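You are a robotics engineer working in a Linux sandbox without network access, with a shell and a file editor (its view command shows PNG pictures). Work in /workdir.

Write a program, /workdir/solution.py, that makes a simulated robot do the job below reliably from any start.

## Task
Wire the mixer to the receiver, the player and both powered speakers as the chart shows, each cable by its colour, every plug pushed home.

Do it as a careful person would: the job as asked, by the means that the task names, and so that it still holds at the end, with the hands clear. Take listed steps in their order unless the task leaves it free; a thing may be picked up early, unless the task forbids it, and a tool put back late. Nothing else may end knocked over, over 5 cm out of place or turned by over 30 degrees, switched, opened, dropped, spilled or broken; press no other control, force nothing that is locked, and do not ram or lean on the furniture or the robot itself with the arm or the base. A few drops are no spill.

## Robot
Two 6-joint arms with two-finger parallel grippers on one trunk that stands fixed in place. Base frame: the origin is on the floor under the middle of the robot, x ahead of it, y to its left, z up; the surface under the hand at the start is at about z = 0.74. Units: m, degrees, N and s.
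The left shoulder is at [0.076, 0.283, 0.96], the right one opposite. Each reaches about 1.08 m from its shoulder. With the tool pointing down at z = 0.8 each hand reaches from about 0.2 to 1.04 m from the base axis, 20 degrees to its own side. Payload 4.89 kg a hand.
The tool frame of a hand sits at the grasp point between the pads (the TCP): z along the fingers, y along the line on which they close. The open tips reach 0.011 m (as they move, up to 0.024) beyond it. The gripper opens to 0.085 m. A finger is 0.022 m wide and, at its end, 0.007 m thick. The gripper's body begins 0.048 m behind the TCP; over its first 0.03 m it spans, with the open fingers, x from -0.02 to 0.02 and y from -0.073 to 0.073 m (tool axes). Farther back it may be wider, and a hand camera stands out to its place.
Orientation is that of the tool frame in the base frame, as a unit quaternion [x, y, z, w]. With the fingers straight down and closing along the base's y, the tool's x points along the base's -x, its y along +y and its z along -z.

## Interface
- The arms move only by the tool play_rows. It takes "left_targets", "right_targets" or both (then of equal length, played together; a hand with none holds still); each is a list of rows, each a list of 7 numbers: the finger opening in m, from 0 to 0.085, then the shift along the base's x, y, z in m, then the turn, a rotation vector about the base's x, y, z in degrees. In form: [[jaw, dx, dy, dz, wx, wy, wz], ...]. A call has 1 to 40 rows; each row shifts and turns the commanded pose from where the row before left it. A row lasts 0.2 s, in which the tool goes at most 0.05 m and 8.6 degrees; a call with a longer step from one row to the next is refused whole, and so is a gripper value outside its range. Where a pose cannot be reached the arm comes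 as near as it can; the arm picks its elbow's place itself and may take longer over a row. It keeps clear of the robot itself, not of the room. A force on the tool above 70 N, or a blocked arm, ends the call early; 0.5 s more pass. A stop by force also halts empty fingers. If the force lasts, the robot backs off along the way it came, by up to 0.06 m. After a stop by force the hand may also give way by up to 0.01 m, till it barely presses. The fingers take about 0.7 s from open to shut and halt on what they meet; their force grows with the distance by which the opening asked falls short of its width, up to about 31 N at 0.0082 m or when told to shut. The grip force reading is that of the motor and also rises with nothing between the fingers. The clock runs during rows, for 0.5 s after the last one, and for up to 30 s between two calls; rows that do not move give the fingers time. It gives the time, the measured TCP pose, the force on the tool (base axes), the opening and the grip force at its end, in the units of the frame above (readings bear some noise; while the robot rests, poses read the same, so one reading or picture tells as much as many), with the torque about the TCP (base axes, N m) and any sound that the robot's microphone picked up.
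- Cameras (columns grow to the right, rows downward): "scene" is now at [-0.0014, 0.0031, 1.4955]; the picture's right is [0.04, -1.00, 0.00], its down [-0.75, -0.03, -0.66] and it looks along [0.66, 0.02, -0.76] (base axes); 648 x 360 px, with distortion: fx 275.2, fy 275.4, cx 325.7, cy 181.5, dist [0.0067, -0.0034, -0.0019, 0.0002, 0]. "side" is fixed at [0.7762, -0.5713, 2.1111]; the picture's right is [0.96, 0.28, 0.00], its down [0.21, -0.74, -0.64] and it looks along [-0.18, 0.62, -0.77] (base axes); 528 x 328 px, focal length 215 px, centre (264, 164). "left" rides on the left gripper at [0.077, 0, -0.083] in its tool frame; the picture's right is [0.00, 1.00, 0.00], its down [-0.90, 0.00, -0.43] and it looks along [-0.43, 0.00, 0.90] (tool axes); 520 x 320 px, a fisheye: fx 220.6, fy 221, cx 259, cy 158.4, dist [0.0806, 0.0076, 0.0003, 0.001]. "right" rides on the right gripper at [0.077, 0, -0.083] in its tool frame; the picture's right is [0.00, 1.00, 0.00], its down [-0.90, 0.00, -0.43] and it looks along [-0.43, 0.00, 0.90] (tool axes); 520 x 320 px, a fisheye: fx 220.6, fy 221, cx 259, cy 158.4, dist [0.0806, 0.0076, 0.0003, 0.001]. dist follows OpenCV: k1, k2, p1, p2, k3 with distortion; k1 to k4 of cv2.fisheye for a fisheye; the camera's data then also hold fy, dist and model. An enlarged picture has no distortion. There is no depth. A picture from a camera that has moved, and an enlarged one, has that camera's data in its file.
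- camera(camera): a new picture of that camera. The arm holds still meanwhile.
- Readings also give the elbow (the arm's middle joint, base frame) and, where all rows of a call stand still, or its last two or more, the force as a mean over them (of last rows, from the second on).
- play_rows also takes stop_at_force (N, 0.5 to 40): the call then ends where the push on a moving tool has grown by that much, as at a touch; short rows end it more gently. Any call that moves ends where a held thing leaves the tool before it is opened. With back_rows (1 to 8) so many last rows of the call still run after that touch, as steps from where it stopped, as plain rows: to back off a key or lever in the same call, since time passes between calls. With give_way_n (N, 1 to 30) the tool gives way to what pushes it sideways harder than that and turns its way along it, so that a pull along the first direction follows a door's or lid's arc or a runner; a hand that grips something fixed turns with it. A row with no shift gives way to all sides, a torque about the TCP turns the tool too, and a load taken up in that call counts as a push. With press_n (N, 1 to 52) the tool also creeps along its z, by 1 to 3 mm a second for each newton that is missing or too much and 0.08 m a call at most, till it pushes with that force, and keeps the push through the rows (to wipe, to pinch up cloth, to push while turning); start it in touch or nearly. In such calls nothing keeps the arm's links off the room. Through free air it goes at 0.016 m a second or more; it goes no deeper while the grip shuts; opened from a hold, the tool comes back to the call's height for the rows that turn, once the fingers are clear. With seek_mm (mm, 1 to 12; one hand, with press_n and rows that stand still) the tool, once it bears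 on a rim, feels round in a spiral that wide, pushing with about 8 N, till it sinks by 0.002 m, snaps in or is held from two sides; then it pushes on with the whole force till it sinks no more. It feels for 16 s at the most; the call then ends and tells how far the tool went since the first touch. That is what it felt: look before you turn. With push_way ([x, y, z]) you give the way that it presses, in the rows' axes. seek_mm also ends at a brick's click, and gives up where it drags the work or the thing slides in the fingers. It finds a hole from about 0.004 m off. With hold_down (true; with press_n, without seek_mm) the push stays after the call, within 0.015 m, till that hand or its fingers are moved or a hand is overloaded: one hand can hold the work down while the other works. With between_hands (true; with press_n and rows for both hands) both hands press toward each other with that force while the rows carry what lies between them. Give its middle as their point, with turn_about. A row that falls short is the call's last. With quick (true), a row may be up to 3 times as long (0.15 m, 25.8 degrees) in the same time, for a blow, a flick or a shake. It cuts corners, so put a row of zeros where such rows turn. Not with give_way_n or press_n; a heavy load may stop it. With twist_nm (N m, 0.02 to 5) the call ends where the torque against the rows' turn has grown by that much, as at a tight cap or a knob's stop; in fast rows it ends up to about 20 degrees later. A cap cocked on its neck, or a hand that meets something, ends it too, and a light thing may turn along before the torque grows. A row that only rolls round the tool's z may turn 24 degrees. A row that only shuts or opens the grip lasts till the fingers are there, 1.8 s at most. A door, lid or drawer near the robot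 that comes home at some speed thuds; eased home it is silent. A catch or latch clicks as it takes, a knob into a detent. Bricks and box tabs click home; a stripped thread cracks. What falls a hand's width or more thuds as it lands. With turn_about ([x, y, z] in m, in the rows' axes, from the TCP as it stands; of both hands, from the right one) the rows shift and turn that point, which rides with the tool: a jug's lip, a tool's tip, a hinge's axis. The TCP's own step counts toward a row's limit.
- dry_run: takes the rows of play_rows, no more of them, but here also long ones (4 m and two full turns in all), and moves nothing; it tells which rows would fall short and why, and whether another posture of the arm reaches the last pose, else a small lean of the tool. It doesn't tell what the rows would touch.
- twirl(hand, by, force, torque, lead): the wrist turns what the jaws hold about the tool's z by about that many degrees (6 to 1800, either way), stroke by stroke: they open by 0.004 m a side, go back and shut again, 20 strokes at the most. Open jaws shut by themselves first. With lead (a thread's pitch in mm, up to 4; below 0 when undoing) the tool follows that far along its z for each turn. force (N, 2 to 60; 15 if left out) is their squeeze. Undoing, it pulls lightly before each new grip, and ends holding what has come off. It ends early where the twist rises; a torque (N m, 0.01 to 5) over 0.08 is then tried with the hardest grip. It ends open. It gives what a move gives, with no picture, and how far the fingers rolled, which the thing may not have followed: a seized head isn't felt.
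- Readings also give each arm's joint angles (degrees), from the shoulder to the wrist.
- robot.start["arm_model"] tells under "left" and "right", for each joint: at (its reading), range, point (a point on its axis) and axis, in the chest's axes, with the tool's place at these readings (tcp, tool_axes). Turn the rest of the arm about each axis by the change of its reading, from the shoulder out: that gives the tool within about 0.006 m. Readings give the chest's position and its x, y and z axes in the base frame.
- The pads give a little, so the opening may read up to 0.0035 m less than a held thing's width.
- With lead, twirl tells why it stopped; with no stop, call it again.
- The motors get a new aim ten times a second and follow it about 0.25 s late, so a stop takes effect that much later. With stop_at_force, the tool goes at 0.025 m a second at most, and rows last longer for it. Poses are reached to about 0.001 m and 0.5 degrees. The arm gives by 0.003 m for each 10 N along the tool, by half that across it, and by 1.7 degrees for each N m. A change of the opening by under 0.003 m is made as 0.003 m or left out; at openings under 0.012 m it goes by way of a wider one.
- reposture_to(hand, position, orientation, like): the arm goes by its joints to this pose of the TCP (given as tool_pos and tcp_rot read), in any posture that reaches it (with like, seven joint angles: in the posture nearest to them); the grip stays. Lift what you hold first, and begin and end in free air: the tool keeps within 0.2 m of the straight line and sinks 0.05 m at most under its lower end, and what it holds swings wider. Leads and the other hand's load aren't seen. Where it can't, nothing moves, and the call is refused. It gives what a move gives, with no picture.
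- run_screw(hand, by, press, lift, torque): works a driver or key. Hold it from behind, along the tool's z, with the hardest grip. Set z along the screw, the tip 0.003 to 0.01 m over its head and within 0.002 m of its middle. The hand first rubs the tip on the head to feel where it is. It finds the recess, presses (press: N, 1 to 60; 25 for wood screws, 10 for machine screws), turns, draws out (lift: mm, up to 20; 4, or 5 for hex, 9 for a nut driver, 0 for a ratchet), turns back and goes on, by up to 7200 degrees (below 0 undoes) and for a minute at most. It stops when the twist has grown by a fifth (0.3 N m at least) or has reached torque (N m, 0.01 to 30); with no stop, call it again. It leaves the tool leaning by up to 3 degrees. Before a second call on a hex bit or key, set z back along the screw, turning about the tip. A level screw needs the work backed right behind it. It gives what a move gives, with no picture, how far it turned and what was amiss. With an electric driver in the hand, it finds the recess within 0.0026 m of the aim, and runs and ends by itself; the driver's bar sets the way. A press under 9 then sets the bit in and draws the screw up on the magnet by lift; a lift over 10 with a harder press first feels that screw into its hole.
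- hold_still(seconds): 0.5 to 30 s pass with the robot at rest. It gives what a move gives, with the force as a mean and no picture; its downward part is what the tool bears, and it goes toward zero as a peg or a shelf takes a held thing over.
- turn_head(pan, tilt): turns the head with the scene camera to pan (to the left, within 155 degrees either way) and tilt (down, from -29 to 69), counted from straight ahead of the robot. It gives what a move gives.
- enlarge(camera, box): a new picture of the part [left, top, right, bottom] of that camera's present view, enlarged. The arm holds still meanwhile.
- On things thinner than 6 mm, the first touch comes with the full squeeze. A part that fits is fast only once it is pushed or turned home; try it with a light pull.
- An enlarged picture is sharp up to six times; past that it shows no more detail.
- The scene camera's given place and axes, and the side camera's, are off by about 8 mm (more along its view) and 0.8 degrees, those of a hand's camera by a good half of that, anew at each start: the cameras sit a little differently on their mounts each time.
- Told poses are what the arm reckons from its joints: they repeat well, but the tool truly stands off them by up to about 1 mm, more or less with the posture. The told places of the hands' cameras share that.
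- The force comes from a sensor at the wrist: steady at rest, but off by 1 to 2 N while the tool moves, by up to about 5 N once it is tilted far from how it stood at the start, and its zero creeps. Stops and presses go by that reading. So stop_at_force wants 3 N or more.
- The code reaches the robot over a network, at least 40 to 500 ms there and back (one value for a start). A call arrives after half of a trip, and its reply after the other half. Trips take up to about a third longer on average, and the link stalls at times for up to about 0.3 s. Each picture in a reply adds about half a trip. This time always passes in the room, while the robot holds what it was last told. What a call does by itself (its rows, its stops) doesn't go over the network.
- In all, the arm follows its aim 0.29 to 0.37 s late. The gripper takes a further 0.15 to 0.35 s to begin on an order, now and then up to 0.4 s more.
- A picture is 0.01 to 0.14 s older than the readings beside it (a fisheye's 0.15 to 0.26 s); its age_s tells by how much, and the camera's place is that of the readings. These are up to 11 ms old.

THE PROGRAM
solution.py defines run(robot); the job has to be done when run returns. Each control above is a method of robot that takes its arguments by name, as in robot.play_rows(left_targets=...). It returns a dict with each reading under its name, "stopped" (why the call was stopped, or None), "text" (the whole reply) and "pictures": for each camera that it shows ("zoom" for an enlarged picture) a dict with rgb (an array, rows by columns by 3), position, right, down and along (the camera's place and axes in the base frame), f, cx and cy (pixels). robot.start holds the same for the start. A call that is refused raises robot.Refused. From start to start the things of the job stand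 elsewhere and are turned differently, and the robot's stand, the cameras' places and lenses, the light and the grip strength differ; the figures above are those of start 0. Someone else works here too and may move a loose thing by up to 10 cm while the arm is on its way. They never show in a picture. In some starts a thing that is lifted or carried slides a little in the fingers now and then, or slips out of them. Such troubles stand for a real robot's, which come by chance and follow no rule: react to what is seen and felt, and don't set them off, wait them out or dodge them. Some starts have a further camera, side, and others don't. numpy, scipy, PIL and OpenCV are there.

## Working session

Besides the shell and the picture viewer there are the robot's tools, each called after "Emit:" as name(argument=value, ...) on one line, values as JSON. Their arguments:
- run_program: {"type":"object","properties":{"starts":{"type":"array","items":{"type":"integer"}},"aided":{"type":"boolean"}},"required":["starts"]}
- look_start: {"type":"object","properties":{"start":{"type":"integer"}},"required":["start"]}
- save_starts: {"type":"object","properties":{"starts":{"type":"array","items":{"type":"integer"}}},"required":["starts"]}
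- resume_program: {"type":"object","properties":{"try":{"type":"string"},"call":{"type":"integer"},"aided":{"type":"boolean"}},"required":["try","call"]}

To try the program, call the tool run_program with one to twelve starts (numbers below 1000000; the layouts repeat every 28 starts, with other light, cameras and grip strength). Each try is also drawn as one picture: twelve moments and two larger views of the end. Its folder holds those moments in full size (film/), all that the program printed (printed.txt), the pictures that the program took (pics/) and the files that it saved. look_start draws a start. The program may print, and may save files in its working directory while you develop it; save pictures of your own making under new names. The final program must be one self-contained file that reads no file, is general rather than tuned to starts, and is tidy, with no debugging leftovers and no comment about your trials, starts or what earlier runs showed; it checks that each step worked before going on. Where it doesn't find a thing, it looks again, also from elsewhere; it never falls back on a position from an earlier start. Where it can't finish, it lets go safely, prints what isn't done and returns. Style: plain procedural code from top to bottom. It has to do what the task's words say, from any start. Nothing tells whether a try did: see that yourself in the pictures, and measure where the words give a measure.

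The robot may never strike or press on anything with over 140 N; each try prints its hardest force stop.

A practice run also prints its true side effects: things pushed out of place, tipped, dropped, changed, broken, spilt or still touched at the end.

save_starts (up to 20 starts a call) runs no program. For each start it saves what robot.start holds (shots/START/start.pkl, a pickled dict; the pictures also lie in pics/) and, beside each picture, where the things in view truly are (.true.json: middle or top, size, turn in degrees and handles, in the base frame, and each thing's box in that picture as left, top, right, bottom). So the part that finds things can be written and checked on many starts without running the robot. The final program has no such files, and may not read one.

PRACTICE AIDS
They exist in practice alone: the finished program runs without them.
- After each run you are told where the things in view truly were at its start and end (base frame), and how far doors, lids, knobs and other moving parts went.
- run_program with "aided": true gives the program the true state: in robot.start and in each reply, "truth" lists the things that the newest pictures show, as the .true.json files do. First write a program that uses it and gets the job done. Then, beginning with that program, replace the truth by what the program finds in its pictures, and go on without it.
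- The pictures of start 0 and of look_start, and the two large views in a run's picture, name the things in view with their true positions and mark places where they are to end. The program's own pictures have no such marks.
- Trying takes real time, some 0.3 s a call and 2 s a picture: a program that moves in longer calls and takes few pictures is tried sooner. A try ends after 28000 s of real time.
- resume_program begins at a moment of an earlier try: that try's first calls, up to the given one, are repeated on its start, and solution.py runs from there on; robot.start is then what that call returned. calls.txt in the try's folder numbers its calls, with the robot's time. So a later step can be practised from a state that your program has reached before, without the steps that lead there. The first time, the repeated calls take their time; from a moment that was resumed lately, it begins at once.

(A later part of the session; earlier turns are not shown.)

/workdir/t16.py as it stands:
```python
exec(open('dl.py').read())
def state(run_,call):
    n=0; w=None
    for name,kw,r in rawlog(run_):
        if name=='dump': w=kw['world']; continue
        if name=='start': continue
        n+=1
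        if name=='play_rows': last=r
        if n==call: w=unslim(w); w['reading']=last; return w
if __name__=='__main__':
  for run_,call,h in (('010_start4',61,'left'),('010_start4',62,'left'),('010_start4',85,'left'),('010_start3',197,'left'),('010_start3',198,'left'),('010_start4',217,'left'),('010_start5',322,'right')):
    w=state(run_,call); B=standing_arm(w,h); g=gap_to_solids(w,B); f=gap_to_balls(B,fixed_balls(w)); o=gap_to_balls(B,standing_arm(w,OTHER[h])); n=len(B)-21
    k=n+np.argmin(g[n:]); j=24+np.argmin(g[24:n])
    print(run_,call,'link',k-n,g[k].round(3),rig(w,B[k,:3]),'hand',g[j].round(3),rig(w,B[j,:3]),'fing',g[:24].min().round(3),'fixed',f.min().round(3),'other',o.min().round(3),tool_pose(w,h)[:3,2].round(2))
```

```bash
cd /workdir && cat src/a_base.py src/e_move.py
```

```text
"""Wires the mixer to the receiver, the player and both speakers."""
import itertools
import re

import cv2
import numpy as np
from scipy import ndimage
from scipy.optimize import least_squares
from scipy.spatial import cKDTree
from scipy.spatial.transform import Rotation

HANDS = ("left", "right")
SIDE = {"left": 1.0, "right": -1.0}
OTHER = {"left": "right", "right": "left"}
AHEAD, LEFT, UP = np.eye(3)
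NOTHING = np.zeros((0, 3))
TABLE_Z = 0.74


# ---------------------------------------------------------------- geometry

def unit(v):
    v = np.asarray(v, float)
    return v / np.maximum(np.linalg.norm(v, axis=-1, keepdims=True), 1e-12)


def across(v, axis):
    """The direction of what is left of v at right angles to axis."""
    v = np.asarray(v, float)
    return unit(v - np.sum(v * axis, -1, keepdims=True) * axis)


def turn(axis, degrees):
    return Rotation.from_rotvec(unit(axis) * np.radians(degrees)).as_matrix()


def angle_between(a, b):
    return np.degrees(np.arccos(np.clip(np.sum(unit(a) * unit(b), -1), -1, 1)))


def make_pose(place, axes=np.eye(3)):
    pose = np.eye(4)
    pose[:3, :3] = axes
    pose[:3, 3] = place
    return pose


def shifted(pose, by):
    pose = np.array(pose)
    pose[..., :3, 3] += by
    return pose


def tilted(pose, point, axis, degrees):
    return shifted(make_pose(0, turn(axis, degrees)) @ shifted(pose, -point), point)


def carry(pose, points):
    """Points of a pose's own frame in the outer frame; takes a stack of poses too."""
    points = np.asarray(points, float)
    if pose.ndim == 2 or points.ndim == 1:
        return points @ np.swapaxes(pose[..., :3, :3], -1, -2) + pose[..., :3, 3]
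    return points @ np.swapaxes(pose[:, :3, :3], 1, 2) + pose[:, None, :3, 3]


def step_between(a, b):
    """Shift (m) and rotation vector (degrees) that lead from pose a to pose b."""
    rotation = Rotation.from_matrix(b[:3, :3] @ a[:3, :3].T)
    return b[:3, 3] - a[:3, 3], np.degrees(rotation.as_rotvec())


def nudged(pose, change):
    """The pose shifted by change[:3] and turned about its origin by change[3:] (radians)."""
    return make_pose(pose[:3, 3] + change[:3], Rotation.from_rotvec(change[3:]).as_matrix() @ pose[:3, :3])


def side_axes(axis):
    """Two directions at right angles to axis, the first as near to up as can be."""
    first = across(np.where(np.abs(axis[..., 2:]) > 0.98, -AHEAD, UP), axis)
    return first, np.cross(axis, first)


# ---------------------------------------------------------------- the arms

JOINTS = [0, 1, 3, 4, 5, 6]

# Between these joint angles an arm is neither stretched out, folded on itself nor locked at the wrist.
SOUND_ANGLES = ([-180, -180, 16, -180, 14, -180], [180, 180, 160, 280, 180, 180])
CAMERA_MOUNT = make_pose([0.077, 0, -0.083], turn(LEFT, -25.4) @ turn(UP, 90))


def read_arm(start, hand):
    """Link lengths and joint ranges from the arm model."""
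    model = start["arm_model"][hand]
    point, axis = np.array(model["point"]), np.array(model["axis"])
    tool_z = np.array(model["tool_axes"])[2]
    return {"base": point[0] + start["chest position"],
            "upper": np.linalg.norm(point[3] - point[0]),
            "fore": np.linalg.norm(point[4] - point[3]),
            "shoulder_offset": (point[1] - point[0]) @ axis[1],
            "offset": (point[5] - point[0]) @ axis[1],
            "wrist": abs((point[6] - point[5]) @ axis[5]),
            "tool": (model["tcp"] - point[5]) @ tool_z,
            "sense": -SIDE[hand],
            "range": np.clip(np.array(model["range"])[JOINTS].T, *SOUND_ANGLES)}


def solve_arm(arm, poses):
    """Joint angles, degrees left to the nearest joint limit and link balls for a stack of tool poses."""
    x, z = poses[:, :3, 0], poses[:, :3, 2]
    head = poses[:, :3, 3] - arm["tool"] * z
    out = head - arm["base"]
    radius = np.maximum(np.hypot(out[:, 0], out[:, 1]), 0.15)
    heading = np.arctan2(out[:, 1], out[:, 0]) - np.arcsin(arm["offset"] / radius)
    u = np.stack([np.cos(heading), np.sin(heading), 0 * heading], 1)
    n = np.cross(UP, u)
    swing = np.arcsin(np.clip(-arm["sense"] * np.sum(z * n, 1), -1, 1))
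    pitch = np.arctan2(-np.sum(z * u, 1), -z[:, 2])
    link = np.cos(pitch)[:, None] * u - np.sin(pitch)[:, None] * UP
    middle = head - arm["wrist"] * link
    wrist = middle - arm["offset"] * n
    far, high = np.sum((wrist - arm["base"]) * u, 1), wrist[:, 2] - arm["base"][2]
    a, b = arm["upper"], arm["fore"]
    bend = np.arccos(np.clip((far ** 2 + high ** 2 - a * a - b * b) / (2 * a * b), -1, 1))
    lift = np.arctan2(far, high) - np.arctan2(b * np.sin(bend), a + b * np.cos(bend))
    roll = np.arctan2(arm["sense"] * np.sum(np.cross(-link, x) * z, 1), np.sum(-link * x, 1))
    angles = np.degrees(np.stack([arm["sense"] * heading, lift, bend, lift + bend - pitch,
                                  swing + np.pi / 2, roll], 1))
    spare = np.minimum(angles - arm["range"][0], arm["range"][1] - angles).min(1)
    elbow = arm["base"] + a * (np.sin(lift)[:, None] * u + np.cos(lift)[:, None] * UP)
    beside = arm["shoulder_offset"] * n
    balls = []
    for start, end, count, size in ((head + 0.03 * link, middle - 0.02 * link, 5, 0.06),
                                    (middle, wrist - 0.2 * arm["offset"] * n, 5, 0.06),
                                    (wrist, elbow, 8, 0.06),
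                                    (elbow, elbow + 1.1 * beside, 3, 0.07),
                                    (elbow + beside, arm["base"] + beside, 6, 0.065)):
        for share in np.linspace(0, 1, count)[1:]:
            balls.append(np.c_[start + share * (end - start), np.full(len(poses), size)])
    return angles, spare, np.stack(balls, 1)


def tool_axes(arm, angles):
    """The tool's orientation at these joint angles."""
    heading, lift, bend, wrist, swing, roll = angles
    return (turn(UP, arm["sense"] * heading) @ turn(LEFT, lift + bend - wrist)
            @ turn(AHEAD, arm["sense"] * (90 - swing)) @ turn(LEFT, 180) @ turn(UP, arm["sense"] * roll))


def tip_reach(jaw):
    """How far the finger tips stand beyond the TCP at this opening."""
    return np.sqrt(0.057 ** 2 - (jaw / 2 - 0.00625) ** 2) - 0.033


def finger_balls(jaw):
    """Balls (x, y, z, radius) of the tool frame that fill the two fingers."""
    tip, half = tip_reach(jaw), jaw / 2
    quarter = [(0.0105, half + 0.0005, tip - 0.0005, 0.0005), (0.0105, half + 0.0065, tip - 0.0005, 0.0005),
               (0.004, half + 0.0035, tip - 0.0035, 0.0035)]
    quarter += [(0.0045, half + 0.0068, tip - back, 0.0068) for back in (0.012, 0.022, 0.032)]
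    return np.concatenate([np.array(quarter) * [sx, sy, 1, 1] for sx in (1, -1) for sy in (1, -1)])


def hand_balls(jaw):
    """Balls of the tool frame that fill the finger links, the gripper's body and its camera."""
    tip, half = tip_reach(jaw), jaw / 2
    quarter = [(0.007, half + 0.008, tip - 0.045, 0.01), (0.006, half + 0.024, tip - 0.049, 0.009),
               (0.007, half / 2 + 0.04, tip - 0.07, 0.01), (0.007, 0.058, tip - 0.091, 0.01),
               (0.009, half / 2 + 0.011, tip - 0.067, 0.012), (0.0, 0.024, -0.08, 0.022)]
    halves = [(0.08, 0.006, -0.093, 0.01), (0.088, 0.006, -0.103, 0.01), (0.078, 0.004, -0.107, 0.014),
              (0.054, 0.0, -0.115, 0.01), (-0.045, 0.01, -0.094, 0.012), (-0.043, 0.008, -0.112, 0.015)]
    balls = [np.array(quarter) * [sx, sy, 1, 1] for sx in (1, -1) for sy in (1, -1)]
    balls += [np.array(halves) * [1, sy, 1, 1] for sy in (1, -1)]
    balls.append([(0, 0, z, 0.042) for z in (-0.125, -0.16, -0.195, -0.23, -0.26)])
    return np.unique(np.concatenate(balls), axis=0)


def place_balls(poses, balls):
    sizes = np.broadcast_to(balls[:, 3:], (len(poses), len(balls), 1))
    return np.concatenate([carry(poses, balls[:, :3]), sizes], -1)


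# ---------------------------------------------------------------- moving

OPEN = 0.085
SNAG = 10
CABLE_ZONE = (0.2, 0.38, 0.11)


def tool_pose(world, hand):
    reading = world["reading"]
    return make_pose(reading[hand + "_tool_pos"], Rotation.from_quat(reading[hand + "_tcp_rot"]).as_matrix())


def standing_arm(world, hand):
    return arm_balls(world, hand, tool_pose(world, hand)[None], world["reading"][hand + "_width"])[0]


def listen(world, reply):
    """Notes the sounds that a reply tells of, and passes it on."""
    world["heard"].update(re.findall("snap|pop", " ".join(re.findall("heard:.*", reply["text"]))))
    return reply


def play(world, hand, steps, **options):
    """Plays steps (shift and turn) at the hand's present opening; returns why it stopped, or None."""
    for first in range(0, len(steps), 40):
        rows = [[world["jaw"][hand], *map(float, step)] for step in steps[first:first + 40]]
        world["reading"] = listen(world, world["robot"].play_rows(**{hand + "_targets": rows}, **options))
        if world["reading"]["stopped"]:
            break
    return world["reading"]["stopped"]


def set_jaw(world, hand, width):
    world["jaw"][hand] = float(width)
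    play(world, hand, np.zeros((3, 6)))


def follow(world, hand, poses, pace=0.045, **options):
    """Moves straight from pose to pose, by at most pace (m) a row; returns why it stopped, or None."""
    steps, last = [], tool_pose(world, hand)
    for pose in poses:
        shift, rotation = step_between(last, pose)
        count = int(max(np.linalg.norm(shift) / pace, np.linalg.norm(rotation) / 8.4)) + 1
        steps += [np.r_[shift, rotation] / count] * count
        last = pose
    return play(world, hand, steps + [np.zeros(6)], **options)


def backed_off(poses, by):
    return shifted(poses, -by * poses[..., :3, 2])


def outer_plug(pose, plug):
    """A plug given in a pose's own frame, in the outer frame."""
    return {**plug, "tip": carry(pose, plug["tip"]), "axis": pose[:3, :3] @ plug["axis"]}


def is_holding(world, hand):
    held = world["held"][hand]
    most = 2 * KIND[held["colour"]]["radius"] + 0.002
    return max(held["width"] - 0.006, 0.0008) < world["reading"][hand + "_width"] < most


def room_at(world, hand, poses, jaw):
    """For each pose the gap (m) that the fingers keep from all that is fixed, the gap that the rest
    of the arm keeps, and the joint angles; the gaps are below zero where it can't be reached."""
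    angles, spare, links = solve_arm(world["arms"][hand], poses)
    fingers = finger_balls(jaw)
    balls = np.concatenate([place_balls(poses, np.concatenate([fingers, hand_balls(jaw)])), links], 1)
    gaps = np.minimum(gap_to_fixed(world, balls), 0.01 * (spare[:, None] - 2))
    return gaps[:, :len(fingers)].min(1), gaps[:, len(fingers):].min(1), angles


def brushing(world, balls, ignore=None):
    """For each pose's balls, how deep (m) they reach into the cables; plugged cables count more."""
    depth = np.zeros(len(balls))
    for colour, points in world["cables"].items():
        if colour != ignore:
            plugged = len(anchors(world, colour))
            gap = gap_to_balls(balls, as_balls(points, CABLE_RADIUS * (1 + plugged / 2))).min(1)
            depth += (1 + plugged) * np.maximum(-gap, 0)
    return depth


def anchors(world, colour):
    """The tails of a cable's plugs that are home."""
    return [plug_tail(world["seated"][socket]) for socket in WIRING[colour] if socket in world["seated"]]


def tautness(world, held, poses):
    """For each tool pose, the share that it takes of the cable between the hand and the end that is plugged in."""
    spans = [np.linalg.norm(poses[:, :3, 3] - anchor, axis=1) for anchor in anchors(world, held["colour"])]
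    return np.max([np.zeros(len(poses)), *spans], 0) / held["tether"]


def within_loops(world, balls):
    """For each pose's balls, whether a cable that is plugged in at both ends could lie round one of them."""
    within = np.zeros(len(balls), bool)
    for colour, length in CABLE_LENGTH.items():
        spans = [np.linalg.norm(balls[..., :3] - anchor, axis=-1) for anchor in anchors(world, colour)]
        if len(spans) == 2:
            within |= np.any(sum(spans) < length, 1)
    return within


def routes(world, hand, start, goal):
    """Ways from start to goal as stacks of poses."""
    arm = world["arms"][hand]
    first, last = solve_arm(arm, np.array([start, goal]))[0]
    a, b = start[:3, 3], goal[:3, 3]
    turning = angle_between(*np.array([start, goal])[:, :3, :3].swapaxes(1, 2)).max() + 0.3 * np.abs(last - first).max()
    corners = [(a, b)]
    for rise, back in ((0.01, 0), (0.05, 0), (0.03, 0.05), (0.1, 0), (0.07, 0.11), (0.16, 0.04), (0.22, 0.12)):
        height = max(min(a[2], b[2]) + rise, min(max(a[2], b[2]) + rise, 1.12))
        corners.append([np.array([p[0] - back, p[1], max(p[2], height)]) for p in (a, b)])
    for over_a, over_b in corners:
        poses = [start]
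        for p, q, low, high in ((a, over_a, 0, 0), (over_a, over_b, 0, 1), (over_b, b, 1, 1)):
            count = int(np.ceil(max(np.linalg.norm(q - p) / 0.03, (high - low) * (turning + 0.1) / 8)))
            for share in np.linspace(0, 1, count + 1)[1:]:
                angles = first + (low + share * (high - low)) * (last - first)
                poses.append(make_pose(p + share * (q - p), tool_axes(arm, angles)))
        yield np.array(poses[:-1] + [goal])


def rate_route(world, hand, poses):
    """What a way costs (endless if it isn't free), which of its steps call for feeling the way,
    and the gap that it keeps from the other arm."""
    held, balls = world["held"].get(hand), arm_balls(world, hand, poses, world["jaw"][hand])
    *gaps, angles = room_at(world, hand, poses, world["jaw"][hand])
    low = np.all(np.abs(from_mixer(world, balls[..., :3])) - balls[..., 3:] < CABLE_ZONE, -1).any(1)
    wary, cost = (np.min(gaps, 0) < 0.02) | (low & bool(world["seated"])) | bool(held), 0
    wary |= (brushing(world, balls + [0, 0, 0, 0.015]) > 0) | within_loops(world, balls)
    if held:
        load = place_balls(poses, plug_balls([held]))
        balls = np.concatenate([balls, load], 1)
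        gaps.append(gap_to_fixed(world, load).min(1))
        cost += ramp(from_mixer(world, load[..., :3])[..., 0].min(), -0.1, -0.2)
        cost += 2 * ramp(tautness(world, held, poses).max(), 0.7, 1)
    gaps, wary = np.array(gaps), wary[1:] | wary[:-1]
    least = np.clip(np.minimum(gaps[:, :1], gaps[:, -1:]), -0.04, 0.004) - 0.003
    if np.any(gaps[:, 1:] < least) or gaps[:2, -1].min() < -0.001 or np.abs(np.diff(angles, axis=0)).max() > 45:
        return np.inf, wary, 0
    apart = gap_to_balls(balls[1:], standing_arm(world, OTHER[hand])).min()
    cost += np.linalg.norm(np.diff(poses[:, :3, 3], axis=0), axis=1) @ (1 + wary) + 0.5 * (apart < 0.01)
    cost += 0.1 * ramp(gaps, 0.02, 0).sum() + 12 * brushing(world, balls, held and held["colour"]).sum()
    return cost, wary, apart


def drive(world, hand, poses, wary):
    """Follows a way and tells whether it got through. Where it meets with something it goes back
    a little, and notes for a held plug where that was and which way it was pulled."""
    for careful, part in itertools.groupby(range(1, len(poses)), lambda k: wary[k - 1]):
        if follow(world, hand, poses[list(part)], **({"stop_at_force": SNAG} if careful else {})):
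            stop, pull = tool_pose(world, hand), np.array(world["reading"][hand + "_ft_force"])
            here = np.argmin(np.sum(((poses - stop) * [0.2, 0.2, 0.2, 1]) ** 2, (1, 2)))
            follow(world, hand, poses[max(here - 2, 0):max(here, 1)][::-1], stop_at_force=2 * SNAG)
            if hand in world["held"]:
                world["held"][hand]["snags"].append((stop[:3, 3], unit(pull - world["reading"][hand + "_ft_force"])))
            return False
    return True


def travel(world, hand, goal, make_room=True, tries=3):
    """Takes a hand to a pose by a free way, parking the other if need be; tells whether it got there."""
    for rank in range(tries):
        if hand in world["held"] and not is_holding(world, hand):
            return False
        ways = list(routes(world, hand, tool_pose(world, hand), goal))
        poses = sorted(ways, key=lambda poses: rate_route(world, hand, poses)[0])[rank]
        cost, wary, apart = rate_route(world, hand, poses)
        if np.isfinite(cost) and apart < 0.01 and make_room and park(world, OTHER[hand]):
            cost, wary, apart = rate_route(world, hand, poses)
        if not np.isfinite(cost) or apart <= 0:
            R.say('no route', hand, rank, round(cost, 1), round(apart, 3))  # dev
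            return False
        if drive(world, hand, poses, wary):
            shift, rotation = step_between(tool_pose(world, hand), goal)
            return np.linalg.norm(shift) < 0.008 and np.linalg.norm(rotation) < 4
    return False


def park(world, hand):
    rest = make_pose([0.4, 0.56 * SIDE[hand], 1.1], turn(UP, 20 * SIDE[hand]) @ turn(LEFT, 180))
    return travel(world, hand, rest, make_room=False)


def withdraw(world, hand, distance):
    """Draws a hand back along its own length as far as there is room, and rolls it free of a cable that catches."""
    poses = backed_off(np.array([tool_pose(world, hand)] * 8), np.linspace(0.02, distance, 8)[:, None])
    fingers, rest, angles = room_at(world, hand, poses, world["jaw"][hand])
    apart = gap_to_balls(arm_balls(world, hand, poses, world["jaw"][hand]), standing_arm(world, OTHER[hand])).min(1)
    free = (np.min([fingers, rest, apart], 0) > -0.001) & (angles[:, 2] < 150)
    goal = poses[np.cumprod(free[1:]).sum()]
    for roll in np.sign(angles[0, 5]) * SIDE[hand] * np.array([45, 45, -120]):
        if not follow(world, hand, [shifted(goal, 0.004 * UP)], stop_at_force=SNAG):
            return
        slack = backed_off(tool_pose(world, hand), -0.015)
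        follow(world, hand, [slack], stop_at_force=SNAG)
        rolled = np.array([slack @ make_pose(0, turn(UP, share * roll)) for share in (0.25, 0.5, 0.75, 1)])
        if np.min(room_at(world, hand, rolled, world["jaw"][hand])[:2]) > 0.003:
            follow(world, hand, rolled, stop_at_force=SNAG)
            goal = make_pose(goal[:3, 3], tool_pose(world, hand)[:3, :3])


# ---------------------------------------------------------------- looking

CLOSE = 0.07


def snapshot(world, hand, target, radius):
    """An enlarged picture of what lies within radius of target, or None if that is out of view."""
    lens, tool = world["lenses"][hand], tool_pose(world, hand)
    local = carry(np.linalg.inv(tool @ world["mount"][hand]), target)
    size, middle = np.array(lens["rgb"].shape[1::-1]), to_pixels(lens, local)
    if np.any(middle < 0) or np.any(middle > size) or local[2] < 0.02:
        return None
    half = int(np.clip(lens["focal"][0] * np.arctan(radius / np.linalg.norm(local)), 28, size[1] / 2 - 1))
    corner = np.clip(middle - half, 0, size - 2 * half).astype(int)
    reply = listen(world, world["robot"].enlarge(camera=hand, box=[*corner.tolist(), *(corner + 2 * half).tolist()]))
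    view = read_view(reply["pictures"]["zoom"], hand, tool)
    view["scale"], view["close"] = view["focal"][0] / local[2], radius < CLOSE
    view["arms"] = np.concatenate([standing_arm(world, side) for side in HANDS])
    return view


def view_poses(target, way, distance, within):
    """Tool poses that show the target, clear of the fingers, from up to within degrees off way."""
    first, second = side_axes(way)
    ways = [way] + [turn(first * np.cos(k) + second * np.sin(k), off) @ way
                    for off in np.linspace(0, within, 4)[1:] for k in np.arange(8) * np.pi / 4]
    poses, costs = [], []
    rolls = np.array([make_pose(0, turn(UP, roll) @ turn(AHEAD, -10)) for roll in range(0, 360, 20)])
    for direction, farther in itertools.product(ways, (1, 1.25, 1.6)):
        frame = make_pose(target + farther * distance * direction, np.stack([*side_axes(-direction), -direction], 1))
        poses.append(frame @ rolls @ np.linalg.inv(CAMERA_MOUNT))
        costs += [angle_between(direction, way) / 15 + 3 * (farther - 1)] * len(rolls)
    return np.concatenate(poses), np.array(costs)


def look(world, hands, target, radius, way, distance, within=25, unlike=None):
    """Brings one of the hands' cameras to about distance from the target, on the side that way points to
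    but well away from the view unlike, and returns its enlarged picture; None where none can be had."""
    poses, costs = view_poses(target, unit(way), distance, within)
    eyes, options = carry(poses, CAMERA_MOUNT[:3, 3]), []
    if unlike:
        costs += 8 * ramp(angle_between(eyes - target, camera_pose(world, unlike)[:3, 3] - target), 28, 8)
    if radius < 0.08:
        cables = np.concatenate([NOTHING, *world["cables"].values()]) - target
        along = unit(eyes - target) @ cables.T
        costs += 0.25 * np.sum((along > 0.025) & (np.sum(cables ** 2, 1) - along ** 2 < 0.016 ** 2), 1)
    for hand in hands:
        arm, other = world["arms"][hand], standing_arm(world, OTHER[hand])
        angles, spare, _ = solve_arm(arm, poses)
        cost = costs + np.abs(angles - solve_arm(arm, tool_pose(world, hand)[None])[0]).max(1) / 70
        cost += np.abs(angles[:, 5]) / 200
        usable = np.flatnonzero((spare > 8) & line_is_free(world, eyes, target, other))
        usable = usable[np.argsort(cost[usable])[:400]]
        if len(usable):
            balls = arm_balls(world, hand, poses[usable], OPEN)
            free = np.minimum(gap_to_solids(world, balls), gap_to_balls(balls, other)).min(1) > 0.03
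            free &= brushing(world, balls + [0, 0, 0, 0.015]) == 0
            options += [(cost[k], hand, k) for k in usable[free]]
    for _, hand, k in sorted(options)[:18:3]:
        if travel(world, hand, poses[k], make_room=len(hands) > 1):
            if world["jaw"][hand] < OPEN:
                set_jaw(world, hand, OPEN)
            return snapshot(world, hand, target, radius)
    return None


def look_round(world, target, radius, ways, distance):
    return [view for way in ways if (view := look(world, HANDS, target, radius, way, distance))]


# ---------------------------------------------------------------- finding the equipment

def blobs(mask, grid, least, most):
    count, _, stats, middles = cv2.connectedComponentsWithStats(mask.astype(np.uint8))
    return [grid[round(middles[k, 1]), round(middles[k, 0])] for k in range(1, count) if least <= stats[k, 4] <= most]


def spot_mixer(world, view):
    """The mixer's rough pose from its row of two red and two blue knobs, or None."""
    knob = np.array(DEVICES["mixer"]["marks"]["knob 0"][1])
    grid = plane_grid(np.array([0.6, 0, TABLE_Z + MIXER_HEIGHT + knob[2]]), AHEAD, LEFT, 0.55, 0.0015)
    red, green, blue = np.moveaxis(sample(cv2.GaussianBlur(view["rgb"], (0, 0), 1), project(world, view, grid)), -1, 0)
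    reds = blobs((red > 1.5 * green + 15) & (green < 1.4 * blue + 10), grid, 12, 100)
    blues = blobs(blue > 1.3 * red + 25, grid, 12, 100)
    for first, last in itertools.product(reds, blues):
        row = first - last
        if (abs(np.linalg.norm(row) - 0.12) < 0.012
                and np.linalg.norm(reds - (first - row / 3), axis=1).min() < 0.004
                and np.linalg.norm(blues - (last + row / 3), axis=1).min() < 0.004):
            axes = np.stack([np.cross(unit(row), UP), unit(row), UP], 1)
            return make_pose((first + last) / 2 - axes @ (knob - 0.06 * LEFT), axes)
    return None


def find_mixer(world):
    """Draws both hands back and up, then looks over the table until the mixer shows."""
    for side, yaw in ((0.2, -20), (0.2, 10), (0.35, -45), (0.35, 20)):
        for hand in HANDS:
            axes = turn(UP, yaw * SIDE[hand]) @ turn(LEFT, 160)
            follow(world, hand, [make_pose([0.46, side * SIDE[hand], 1.08], axes)])
        for hand in HANDS:
            target = carry(tool_pose(world, hand) @ CAMERA_MOUNT, [0, 0, 0.4])
            pose = spot_mixer(world, snapshot(world, hand, target - 0.12 * SIDE[hand] * LEFT, 0.33))
            if pose is not None:
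                world["devices"]["mixer"] = pose
                return True
    return False


def survey_equipment(world):
    """Measures every device's place and, with them, how the cameras truly sit; returns those not found."""
    axes, shots = world["devices"]["mixer"][:3, :3], []

    def shoot(hands, names, radius, way, distance):
        middle = np.mean([socket_of(world, mark)[0] for name in names for mark in DEVICES[name]["marks"]], 0)
        view = look(world, hands, middle + 0.004 * axes @ unit(way), radius, axes @ way, distance)
        shots.extend((view, name) for name in names if view)

    def fit():
        sightings = []
        for reach in (0.025, 0.01):
            sightings = [seen for view, name in shots for seen in find_marks(world, view, name, reach)]
            if sightings:
                adjust(world, sightings)
        views = {name: {id(seen[2]) for seen in sightings if seen[0] == name} for name in DEVICES}
        return sightings, [name for name in DEVICES if len(views[name]) < (4 if name == "mixer" else 2)]

    for hand in HANDS:
        other = OTHER[hand]
        for way in ((-1, -0.5 * SIDE[other], 0.8), (-1, 0.4 * SIDE[other], 0.8)):
            shoot([other], [other + " speaker"], 0.075, way, 0.28)
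        for way in ((-0.6, 0.1 * SIDE[hand], 1), (0.1, 0.7 * SIDE[hand], 1), (0.2, -0.3 * SIDE[hand], 1)):
            shoot([hand], ["mixer"], 0.135, way, 0.24)
        shoot([hand], ["receiver", "player"], 0.1, (-1, 0.5 * SIDE[hand], 0.8), 0.26)
        park(world, hand)
    sightings, missing = fit()
    for way in ((-1, 0, 1.2), (-1, 0.7, 0.6), (-1, -0.7, 0.6)):
        for name in missing:
            shoot(HANDS, [name], 0.13, way, 0.3)
        if missing:
            sightings, missing = fit()
    if "mixer" not in missing:
        balance_colours(world, sightings)
    return missing
```

```bash
cd /workdir && cat src/h_work.py
```

```text
# ---------------------------------------------------------------- handling plugs

def held_plug(world, hand):
    return outer_plug(tool_pose(world, hand), world["held"][hand])


def let_go(world, hand, distance):
    """Opens the fingers a little and draws the hand back."""
    width = world["held"].pop(hand)["width"]
    set_jaw(world, hand, min(max(world["reading"][hand + "_width"] + 0.008, width + 0.008, 0.018), OPEN))
    withdraw(world, hand, distance)


def check_place(world, hand, plug):
    """The plug as the hand's camera sees it now from close by, or None if it isn't there."""
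    view = snapshot(world, hand, plug_middle(plug), 0.05)
    sight = across(camera_pose(world, view)[:3, 3] - plug["tip"], plug["axis"])
    seen = match_plug(world, view, plug, sight, 0.002, 4)
    R.say('check', round(seen['quality'], 2), (seen['tip'] - plug['tip']) * 1000)  # dev
    R.dump('check', world, views=[view], plugs=[seen])  # dev
    if seen["quality"] > 0.34:
        return settled(world, seen)
    world["denied"].append(plug_middle(plug))
    return None


def reach_for(world, hand, pose, width):
    """Slides the open fingers to a grip, feeling their way; tells whether they got there."""
    fingers, rest, _ = room_at(world, hand, pose[None], width)
    if min(fingers[0], rest[0]) < -0.004:
        R.say('pick: no room', fingers, rest)  # dev
        return False
    pose = backed_off(pose, -0.002) if width == 2 * CABLE_RADIUS else shifted(pose, max(0, -fingers[0]) * UP)
    if follow(world, hand, [backed_off(pose, 0.03), pose], 0.004, stop_at_force=6):
        follow(world, hand, [backed_off(tool_pose(world, hand), 0.0006)])
    R.say('reached', (tool_pose(world, hand)[:3, 3] - pose[:3, 3]) * 1000, world['reading'][hand + '_ft_force'])  # dev
    return np.linalg.norm(tool_pose(world, hand)[:3, 3] - pose[:3, 3]) < 0.006


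def take_hold(world, plan):
    """Shuts the fingers on a plug, or its cable, in the planned grip; tells whether they got to it."""
    hand, pose, plug, by_cable = plan["hand"], plan["pose"], plan["plug"], plan["width"] == 2 * CABLE_RADIUS
    world["tried"].append(pose)
    world["jaw"][hand] = float(plan["jaw"])
    if gap_to_balls(arm_balls(world, hand, pose[None], plan["jaw"]), standing_arm(world, OTHER[hand])).min() < 0.02:
        park(world, OTHER[hand])
    if not travel(world, hand, backed_off(pose, STANDOFF)):
        R.say('pick: no travel')  # dev
        return False
    seen = plug if by_cable else check_place(world, hand, plug)
    if not seen or not reach_for(world, hand, plug_shift(plug, seen) @ pose, plan["width"]):
        R.say('pick: not reached' if seen else 'pick: not there')  # dev
        withdraw(world, hand, STANDOFF)
        return False
    set_jaw(world, hand, 0)
    R.say('shut', world['reading'][hand + '_width'], world['reading'][hand + '_grasp_force'], world['reading'][hand + '_ft_force'])  # dev
    held = world["held"][hand] = as_held({**plan, "plug": seen}, tool_pose(world, hand))
    if not by_cable:
        held.update(tip=held["tip"] * [1, 0, 1], axis=unit(held["axis"] * [1, 0, 1]))
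    return True


def pick_up(world, plan):
    """Takes a plug, or its cable, and lifts it a little or draws it out of its socket; tells whether it is held."""
    hand, plug = plan["hand"], plan["plug"]
    if not take_hold(world, plan):
        return False
    if is_holding(world, hand) and "socket" in plug:
        pull_out(world, hand, plug["socket"])
    elif is_holding(world, hand):
        follow(world, hand, [shifted(backed_off(tool_pose(world, hand), 0.012), 0.02 * UP)], stop_at_force=SNAG)
    if not is_holding(world, hand):
        R.say('pick: not held', world['reading'][hand + '_width'])  # dev
        let_go(world, hand, STANDOFF)
    return hand in world["held"]


def rematch(world, view, plug, normal, shift, tilt):
    """Matches a held plug to a picture, and searches farther off if it seems to have slid."""
    near = match_plug(world, view, plug, normal, shift, tilt)
    if near["quality"] > 0.4:
        return near
    far = match_plug(world, view, match_plug(world, view, plug, normal, 0.005, 2.5 * tilt), normal, 0.001, 3)
    return far if far["quality"] > near["quality"] + 0.06 else near


def side_sighting(world, hand, plug):
    """The held plug as the other hand's camera sees it from the side, looking again if something hides it."""
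    middle, side = plug["tip"] - 0.02 * plug["axis"], tool_pose(world, hand)[:3, 1]
    way = side * np.sign(side @ (world["arms"][OTHER[hand]]["base"] - middle + 0.6 * UP)) + 0.3 * UP
    view, best = None, {**plug, "quality": 0}
    for _ in range(2):
        view = look(world, [OTHER[hand]], middle, 0.05, way, 0.28, 35, unlike=view)
        if view:
            best = max(best, rematch(world, view, plug, side, 0.0015, 6), key=lambda seen: seen["quality"])
            R.views.append(view); R.q.append(round(best['quality'], 2))  # dev
        if not view or best["quality"] > 0.35:
            break
    return best


def measure_held(world, hand, from_side):
    """Sees how the plug sits in the fingers, by the hand's own camera and perhaps the other one."""
    tool, plug = tool_pose(world, hand), held_plug(world, hand)
    view = snapshot(world, hand, plug["tip"] - 0.02 * plug["axis"], 0.045)
    seen = rematch(world, view, plug, np.cross(tool[:3, 1], plug["axis"]), 0.002, 2)
    R.views, R.q = [view], [round(seen['quality'], 2)]  # dev
    if from_side:
        sideways = side_sighting(world, hand, seen if seen["quality"] > FAINT else plug)
        seen = sideways if sideways["quality"] > FAINT else seen
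    R.say('held', '/'.join(map(str, R.q)), (seen['tip'] - plug['tip']) @ tool[:3, :3] * 1000, angle_between(seen['axis'], plug['axis']).round(1), world['reading'][hand + '_width'], world['reading'][hand + '_ft_force'])  # dev
    R.dump('held', world, views=R.views, plugs=[seen], hand=hand)  # dev
    if seen["quality"] > FAINT:
        world["held"][hand] = outer_plug(np.linalg.inv(tool), seen)
    return seen["quality"] > FAINT


def gender_in_hand(world, hand):
    """Holds the plug up in the open for the other hand's camera to see its face."""
    tip = held_plug(world, hand)["tip"]
    spot = carry(world["devices"]["mixer"], [0.03, 0.2 * np.sign(from_mixer(world, tip)[1]), 0.05])
    travel(world, hand, shifted(tool_pose(world, hand), spot - tip))
    for rise in (0.5, 0.1):
        if is_holding(world, hand) and measure_held(world, hand, False) and not world["held"][hand].get("gender"):
            plug = held_plug(world, hand)
            world["held"][hand]["gender"] = look_at_face(world, [OTHER[hand]], plug, plug["axis"] + rise * UP)


def bring_to(world, hand, socket):
    """Carries the held plug to just before the socket; tells whether it got there."""
    held = world["held"][hand]
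    poses, costs = seat_poses(world, hand, held, socket)
    costs += winding(world, hand, tool_pose(world, hand), poses)
    before = -(KIND[held["colour"]]["depth"] + HOVER) * socket_of(world, socket)[1]
    for _ in range(3):
        best = np.argmin(costs)
        hovering = shifted(poses[best], before + way_in(world, hand, socket, poses[best]))
        if np.isfinite(costs[best]) and travel(world, hand, hovering):
            R.say('brought', socket, round(costs[best], 1), poses[best][:3, 2].round(2))  # dev
            return True
        R.say('bring failed', round(costs[best], 1), is_holding(world, hand))  # dev
        costs[angle_between(poses[:, :3, 1], poses[best, :3, 1]) < 20] = np.inf
    return False


def line_up(world, hand, socket):
    """Measures the held plug and returns the tool pose that puts it home, or None if there is no room for that."""
    home = seated_plug(world, world["held"][hand]["colour"], socket)
    for again in (True, False):
        if not (is_holding(world, hand) and measure_held(world, hand, True)):
            break
        pose = plug_shift(held_plug(world, hand), home) @ tool_pose(world, hand)
        fingers, rest, _ = room_at(world, hand, pose[None], world["reading"][hand + "_width"])
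        sagged = room_in_push(world, hand, world["held"][hand], pose[None])
        if fingers[0] > -0.003 and rest[0] > 0 and sagged[0] > -0.008:
            return pose
        R.say('push: no room', fingers.round(3), rest.round(3), sagged.round(3))  # dev
        if not (again and bring_to(world, hand, socket)):
            break
    return None


def pull_out(world, hand, socket):
    """Draws the held plug straight out of the socket."""
    mouth, way = socket_of(world, socket)
    heard = set(world["heard"])
    inside = (held_plug(world, hand)["tip"] - mouth) @ way
    follow(world, hand, [shifted(tool_pose(world, hand), -(inside + HOVER) * way)], 0.005)
    world["heard"] = heard


def rock_in(world, hand, socket, force):
    """Straightens a held plug that is part way into the socket and rocks it round under a steady push."""
    (mouth, way), plug = socket_of(world, socket), held_plug(world, hand)
    straight = plug_shift(plug, {**plug, "axis": way}) @ tool_pose(world, hand)
    rocking = [tilted(straight, mouth, turn(way, k) @ straight[:3, 1], 2.5) for k in range(0, 720, 45)]
    follow(world, hand, [straight, *rocking, straight], press_n=force, push_way=way.tolist())


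def push_home(world, hand, socket):
    """Feels the held plug into the socket and pushes, rocking it if it jams, until it snaps; tells whether it did."""
    colour = world["held"][hand]["colour"]
    home, depth = seated_plug(world, colour, socket), KIND[colour]["depth"]
    (mouth, way), missed = socket_of(world, socket), []
    for force, lean in ((22, 1), (26, 1.5), (30, 0.25)):
        pose = line_up(world, hand, socket)
        if pose is None:
            return False
        world["tried"].append(pose)
        leaning = tilted(pose, home["tip"], pose[:3, 1], lean * KIND[colour]["cocking"])
        start = leaning if room_at(world, hand, leaning[None], world["jaw"][hand])[1][0] > 0 else pose
        aside = way_in(world, hand, socket, start, missed)
        if aside.any(): R.say('aside', (aside * 1000).round())  # dev
        approach = [aside - 0.009 * way, aside - 0.002 * way, -0.12 * aside - 0.002 * way, -0.0025 * way]
        if follow(world, hand, [shifted(start, place - depth * way) for place in approach], stop_at_force=SNAG):
            world["tried"] += [pose] * 3
            missed.append(aside)
            pull_out(world, hand, socket)
            bring_to(world, hand, socket)
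            continue
        world["heard"].discard("snap")
        world["pushed"][socket] = colour
        play(world, hand, np.zeros((3, 6)), press_n=force, seek_mm=4, push_way=way.tolist())
        R.say('pushed', force, ((held_plug(world, hand)['tip'] - home['tip']) * 1000).round(1), (step_between(pose, tool_pose(world, hand))[1] @ pose[:3, 1]).round(1), world['reading'][hand + '_ft_force'])  # dev
        entered = is_holding(world, hand) and (held_plug(world, hand)["tip"] - mouth) @ way > 0.005
        if entered and "snap" not in world["heard"]:
            rock_in(world, hand, socket, force)
            R.say('rocked', ((held_plug(world, hand)['tip'] - home['tip']) * 1000).round(1), world['reading'][hand + '_ft_force'])  # dev
        if "snap" in world["heard"]:
            world["seated"][socket] = home
            return True
        if not entered:
            missed.append(aside)
        if is_holding(world, hand):
            pull_out(world, hand, socket)
        if not is_holding(world, hand):
            world["slipped"] = True
    return False


def press_again(world, plug):
    """Takes hold of a plug that has crept out of its socket and presses it back in."""
    socket, depth = plug["socket"], KIND[plug["colour"]]["depth"]
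    world["pressed"].append(socket)
    around = {**world, "seated": {name: other for name, other in world["seated"].items() if name != socket}}
    grips = [grip for front in (0.004, 0.012) for grip in plug_grips(around, plug, depth + front, WORKING_LEANS)]
    plan = cheapest([plan for hand in HANDS for plan in within_reach(around, hand, plug, grips)])
    R.plan(world, {**plan, 'seat': True, 'sockets': ['PRESS', socket]})  # dev
    if np.isfinite(plan["cost"]) and take_hold(world, plan):
        if is_holding(world, plan["hand"]):
            rock_in(world, plan["hand"], socket, 26)
            R.say('rocked', ((held_plug(world, plan['hand'])['tip'] - plug['tip']) * 1000).round(1), world['reading'][plan['hand'] + '_ft_force'])  # dev
        let_go(world, plan["hand"], 0.16)


def hoist(world, plug, place):
    """How high over a place to bring a plug first: enough to draw up an unseen one, as far as its cable allows."""
    if "lead" not in plug:
        return 0.02
    heights = np.arange(0.03, max(CABLE_LENGTH[plug["colour"]] - plug["lead"], 0) + 0.08, 0.01)
    for anchor in anchors(world, plug["colour"]):
        heights = heights[np.linalg.norm(place + heights[:, None] * UP - anchor, axis=1) < 0.85 * plug["lead"]]
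    return max(heights, default=0.05)


def lay_down(world, hand):
    """Lays the held plug where it is easy to take to its socket, or failing that straight down, and lets go."""
    plug = held_plug(world, hand)
    world["shifts"].append((plug["colour"], plug["width"]))
    if is_holding(world, hand):
        places = resting_places(world, plug, next_socket(world, plug["colour"]))
        poses, costs = rest_poses(world, hand, tool_pose(world, hand), world["held"][hand], places)
        for _ in range(3):
            best = np.argmin(costs)
            over = shifted(poses[best], hoist(world, plug, poses[best, :3, 3]) * UP)
            if np.isfinite(costs[best]) and travel(world, hand, over, tries=2):
                follow(world, hand, [poses[best]], stop_at_force=6)
                break
            costs[np.linalg.norm(poses[:, :3, 3] - poses[best, :3, 3], axis=1) < 0.05] = np.inf
            for place, pull in plug["snags"]:
                costs[(poses[:, :3, 3] - place) @ pull < 0.01] = np.inf
        else:
            lower(world, hand)
    plug = held_plug(world, hand)
    R.say('laid', rig(world, plug['tip']), plug['axis'].round(2), is_holding(world, hand))  # dev
    let_go(world, hand, 0.07)
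    forget(world, plug["colour"], np.r_[plug_tail(plug)[:2], table_height(world)])


def lower(world, hand):
    """Lowers what the hand holds until it touches something."""
    if is_holding(world, hand):
        height = held_plug(world, hand)["tip"][2] - table_height(world)
        follow(world, hand, [shifted(tool_pose(world, hand), -max(height - 0.01, 0) * UP)], stop_at_force=5)


# ---------------------------------------------------------------- the job

def out_of_turn(world, colour, sockets):
    """What it costs to take a cable's ends out of turn: much for the white one, whose second end crosses the mixer."""
    if next_socket(world, colour) in sockets:
        return 0
    return 30 if colour == "white" and world["tries"][colour] < 6 else 2


def choose_plan(world, plugs):
    """The best next step with a cable: a grip to plug one end in, or else to move one to a better place."""
    colour = plugs[0]["colour"]

    def ranked(plans, sockets):
        extra = out_of_turn(world, colour, sockets)
        return [{**plan, "cost": plan["cost"] + extra, "sockets": sockets} for plan in plans]

    plans = []
    for plug in plugs:
        sockets = sockets_for(world, plug)
        for choice in ([sockets] if KIND[colour] is XLR else [[socket] for socket in sockets]) * ("quality" in plug):
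            plans += ranked(plans_to_seat(world, plug, choice), choice)
    R.say('direct', round(cheapest(plans)['cost'], 1))  # dev
    if cheapest(plans)["cost"] > 11:
        for plug in plugs:
            sockets = sockets_for(world, plug)
            plans += ranked(plans_to_shift(world, plug, next_socket(world, colour)), sockets)
    if cheapest(plans)["cost"] > 25:
        for plug in unseen_plug(world, colour):
            plans += ranked(plans_to_shift(world, plug, next_socket(world, colour)), open_sockets(world, colour))
    return cheapest(plans)


def work_on(world, colour):
    """One go at a cable: plugs one of its ends in, or moves one to where that can be done."""
    world["tries"][colour] += 1
    plugs = locate(world, colour)
    if not plugs:
        R.say('NOT FOUND', colour)  # dev
        world["tries"][colour] += 2
        return
    if KIND[colour] is XLR and len(sockets_for(world, plugs[0])) > 1:
        tell_genders(world, plugs)
    plan = choose_plan(world, plugs)
    R.plan(world, plan)  # dev
    if not np.isfinite(plan["cost"]) or not pick_up(world, plan):
        return
    hand, sockets = plan["hand"], plan["sockets"]
    if plan["seat"] and len(sockets) > 1:
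        gender_in_hand(world, hand)
        sockets = sockets_for(world, world["held"][hand])
        plan["seat"] = len(sockets) == 1 and out_of_turn(world, colour, sockets) < 10
    if plan["seat"] and bring_to(world, hand, sockets[0]) and push_home(world, hand, sockets[0]):
        R.say('SEATED', sockets[0])  # dev
        let_go(world, hand, 0.16)
        world["shifts"].clear()
        tail = plug_tail(world["seated"][sockets[0]])
        forget(world, colour, tail + 0.08 * unit(plan["plug"]["tip"] - tail))
    else:
        lay_down(world, hand)


def clear_channel(world):
    """Takes the speakers' plugs out from between mixer and receiver before other cables span that gap."""
    for _ in range(4):
        survey_cables(world, carry(world["devices"]["mixer"], [0.04, -0.17, -0.03]))
        plans = []
        for colour in ("white", "orange"):
            for plug in world["plugs"].get(colour, []):
                x, y, _ = from_mixer(world, plug["tip"])
                if x > 0.03 and abs(y) < 0.115:
                    plans += plans_to_shift(world, plug, next_socket(world, colour))
        plan = cheapest(plans)
        if not np.isfinite(plan["cost"]):
            return
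        R.plan(world, plan)  # dev
        if pick_up(world, plan):
            lay_down(world, plan["hand"])


def check_sockets(world):
    """Looks at all the plugs that are in, and presses those that have crept out until they are home."""
    review_sockets(world)
    while world["crept"]:
        for plug in world["crept"]:
            survey_cables(world, plug_tail(plug))
            press_again(world, plug)
        review_sockets(world)


def stand_clear(world):
    """Puts down whatever is held and parks both hands."""
    for hand in list(world["held"]):
        lower(world, hand)
        let_go(world, hand, 0.07)
    for hand in HANDS:
        park(world, hand)


def wire_up(world):
    """Works through the cables in rounds, checking the sockets after each and whenever a plug pops or slips."""
    clear_channel(world)
    for limit in (7, 12, 17, 24):
        while todo := [colour for colour in WIRING if open_sockets(world, colour) and world["tries"][colour] < limit]:
            if world['reading']['time_s'] > R.limit: break  # dev
            work_on(world, todo[0])
            if "pop" in world["heard"] or world["slipped"]:
                check_sockets(world)
        check_sockets(world)
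        stand_clear(world)
        if world['reading']['time_s'] > R.limit: break  # dev
        if "pop" not in world["heard"] and not any(open_sockets(world, colour) for colour in WIRING):
            break


def new_world(robot):
    """The record of all that is known about the robot, the equipment and the cables."""
    start = robot.start
    return {"robot": robot, "reading": start, "jaw": dict.fromkeys(HANDS, OPEN), "held": {},
            "heard": set(), "slipped": False,
            "arms": {hand: read_arm(start, hand) for hand in HANDS},
            "lenses": {hand: read_view(start["pictures"][hand], hand, None) for hand in HANDS},
            "mount": dict.fromkeys(HANDS, CAMERA_MOUNT), "gains": {}, "devices": {}, "views": [],
            # By colour: traced cable points, loose plugs, where to look, a plug stuck half way, goes so far.
            "cables": {}, "plugs": {}, "last seen": {}, "stuck": {}, "tries": dict.fromkeys(WIRING, 0),
            # By socket: the colour pushed in and the plug that is home; then plugs to press, sockets pressed again.
            "pushed": {}, "seated": {}, "crept": [], "pressed": [],
            # What isn't worth doing again: tool poses, shifts since the last plug went in, places with no plug.
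            "tried": [], "shifts": [], "denied": []}


def run(robot):
    world = new_world(robot)
    R.world = world  # dev
    if not find_mixer(world) or survey_equipment(world):
        print("Not done: the equipment wasn't found, so nothing is wired.")
        return
    try:
        wire_up(world)
    except robot.Refused as refusal:
        print("The robot refused a call:", refusal)
        stand_clear(world)
    missing = [f"{colour} cable to {socket}" for colour in WIRING for socket in open_sockets(world, colour)]
    print("Not done: " + ", ".join(missing) if missing else "All ten plugs are home.")
```

```bash
cd /workdir && (time python3 fake.py 2>&1 | tail -15)
```

```text
[582 164] face green [ 0.12   0.115 -0.04 ] True None
[590 165] face green [ 0.157  0.095 -0.037] True None
[590 165] direct 21.2
DRAG green OUTB+MIC2 L 20.7 -120 [ 0.12   0.115 -0.04 ] [-0.5 -0.9  0. ] [ 0.23  0.2  -0.95] 0.024
[638 169] laid [ 0.014  0.212 -0.037] [ 0.17 -0.98  0.  ] True
[688 188] face green [ 0.119  0.116 -0.04 ] True None
[690 189] face green [ 0.157  0.095 -0.037] True None
[690 189] direct 20.1
DRAG green OUTB+MIC2 L 16.3 -120 [ 0.119  0.116 -0.04 ] [-0.5 -0.9  0. ] [ 0.06  0.26 -0.96] 0.024
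[744 194] laid [ 0.121  0.192 -0.036] [ 0.77 -0.64 -0.  ] True
[768 196] doubt LINE 3 0.02 10.9
[791 198] review LINE 3 0.01 10.9
[813 212] lies loose
[813 213] doubt LINE OUT 0.0 32.0
[824 216] review LINE OUT 0.0 32.0
real	3m40.578s
user	3m45.867s
sys	0m1.166s
```

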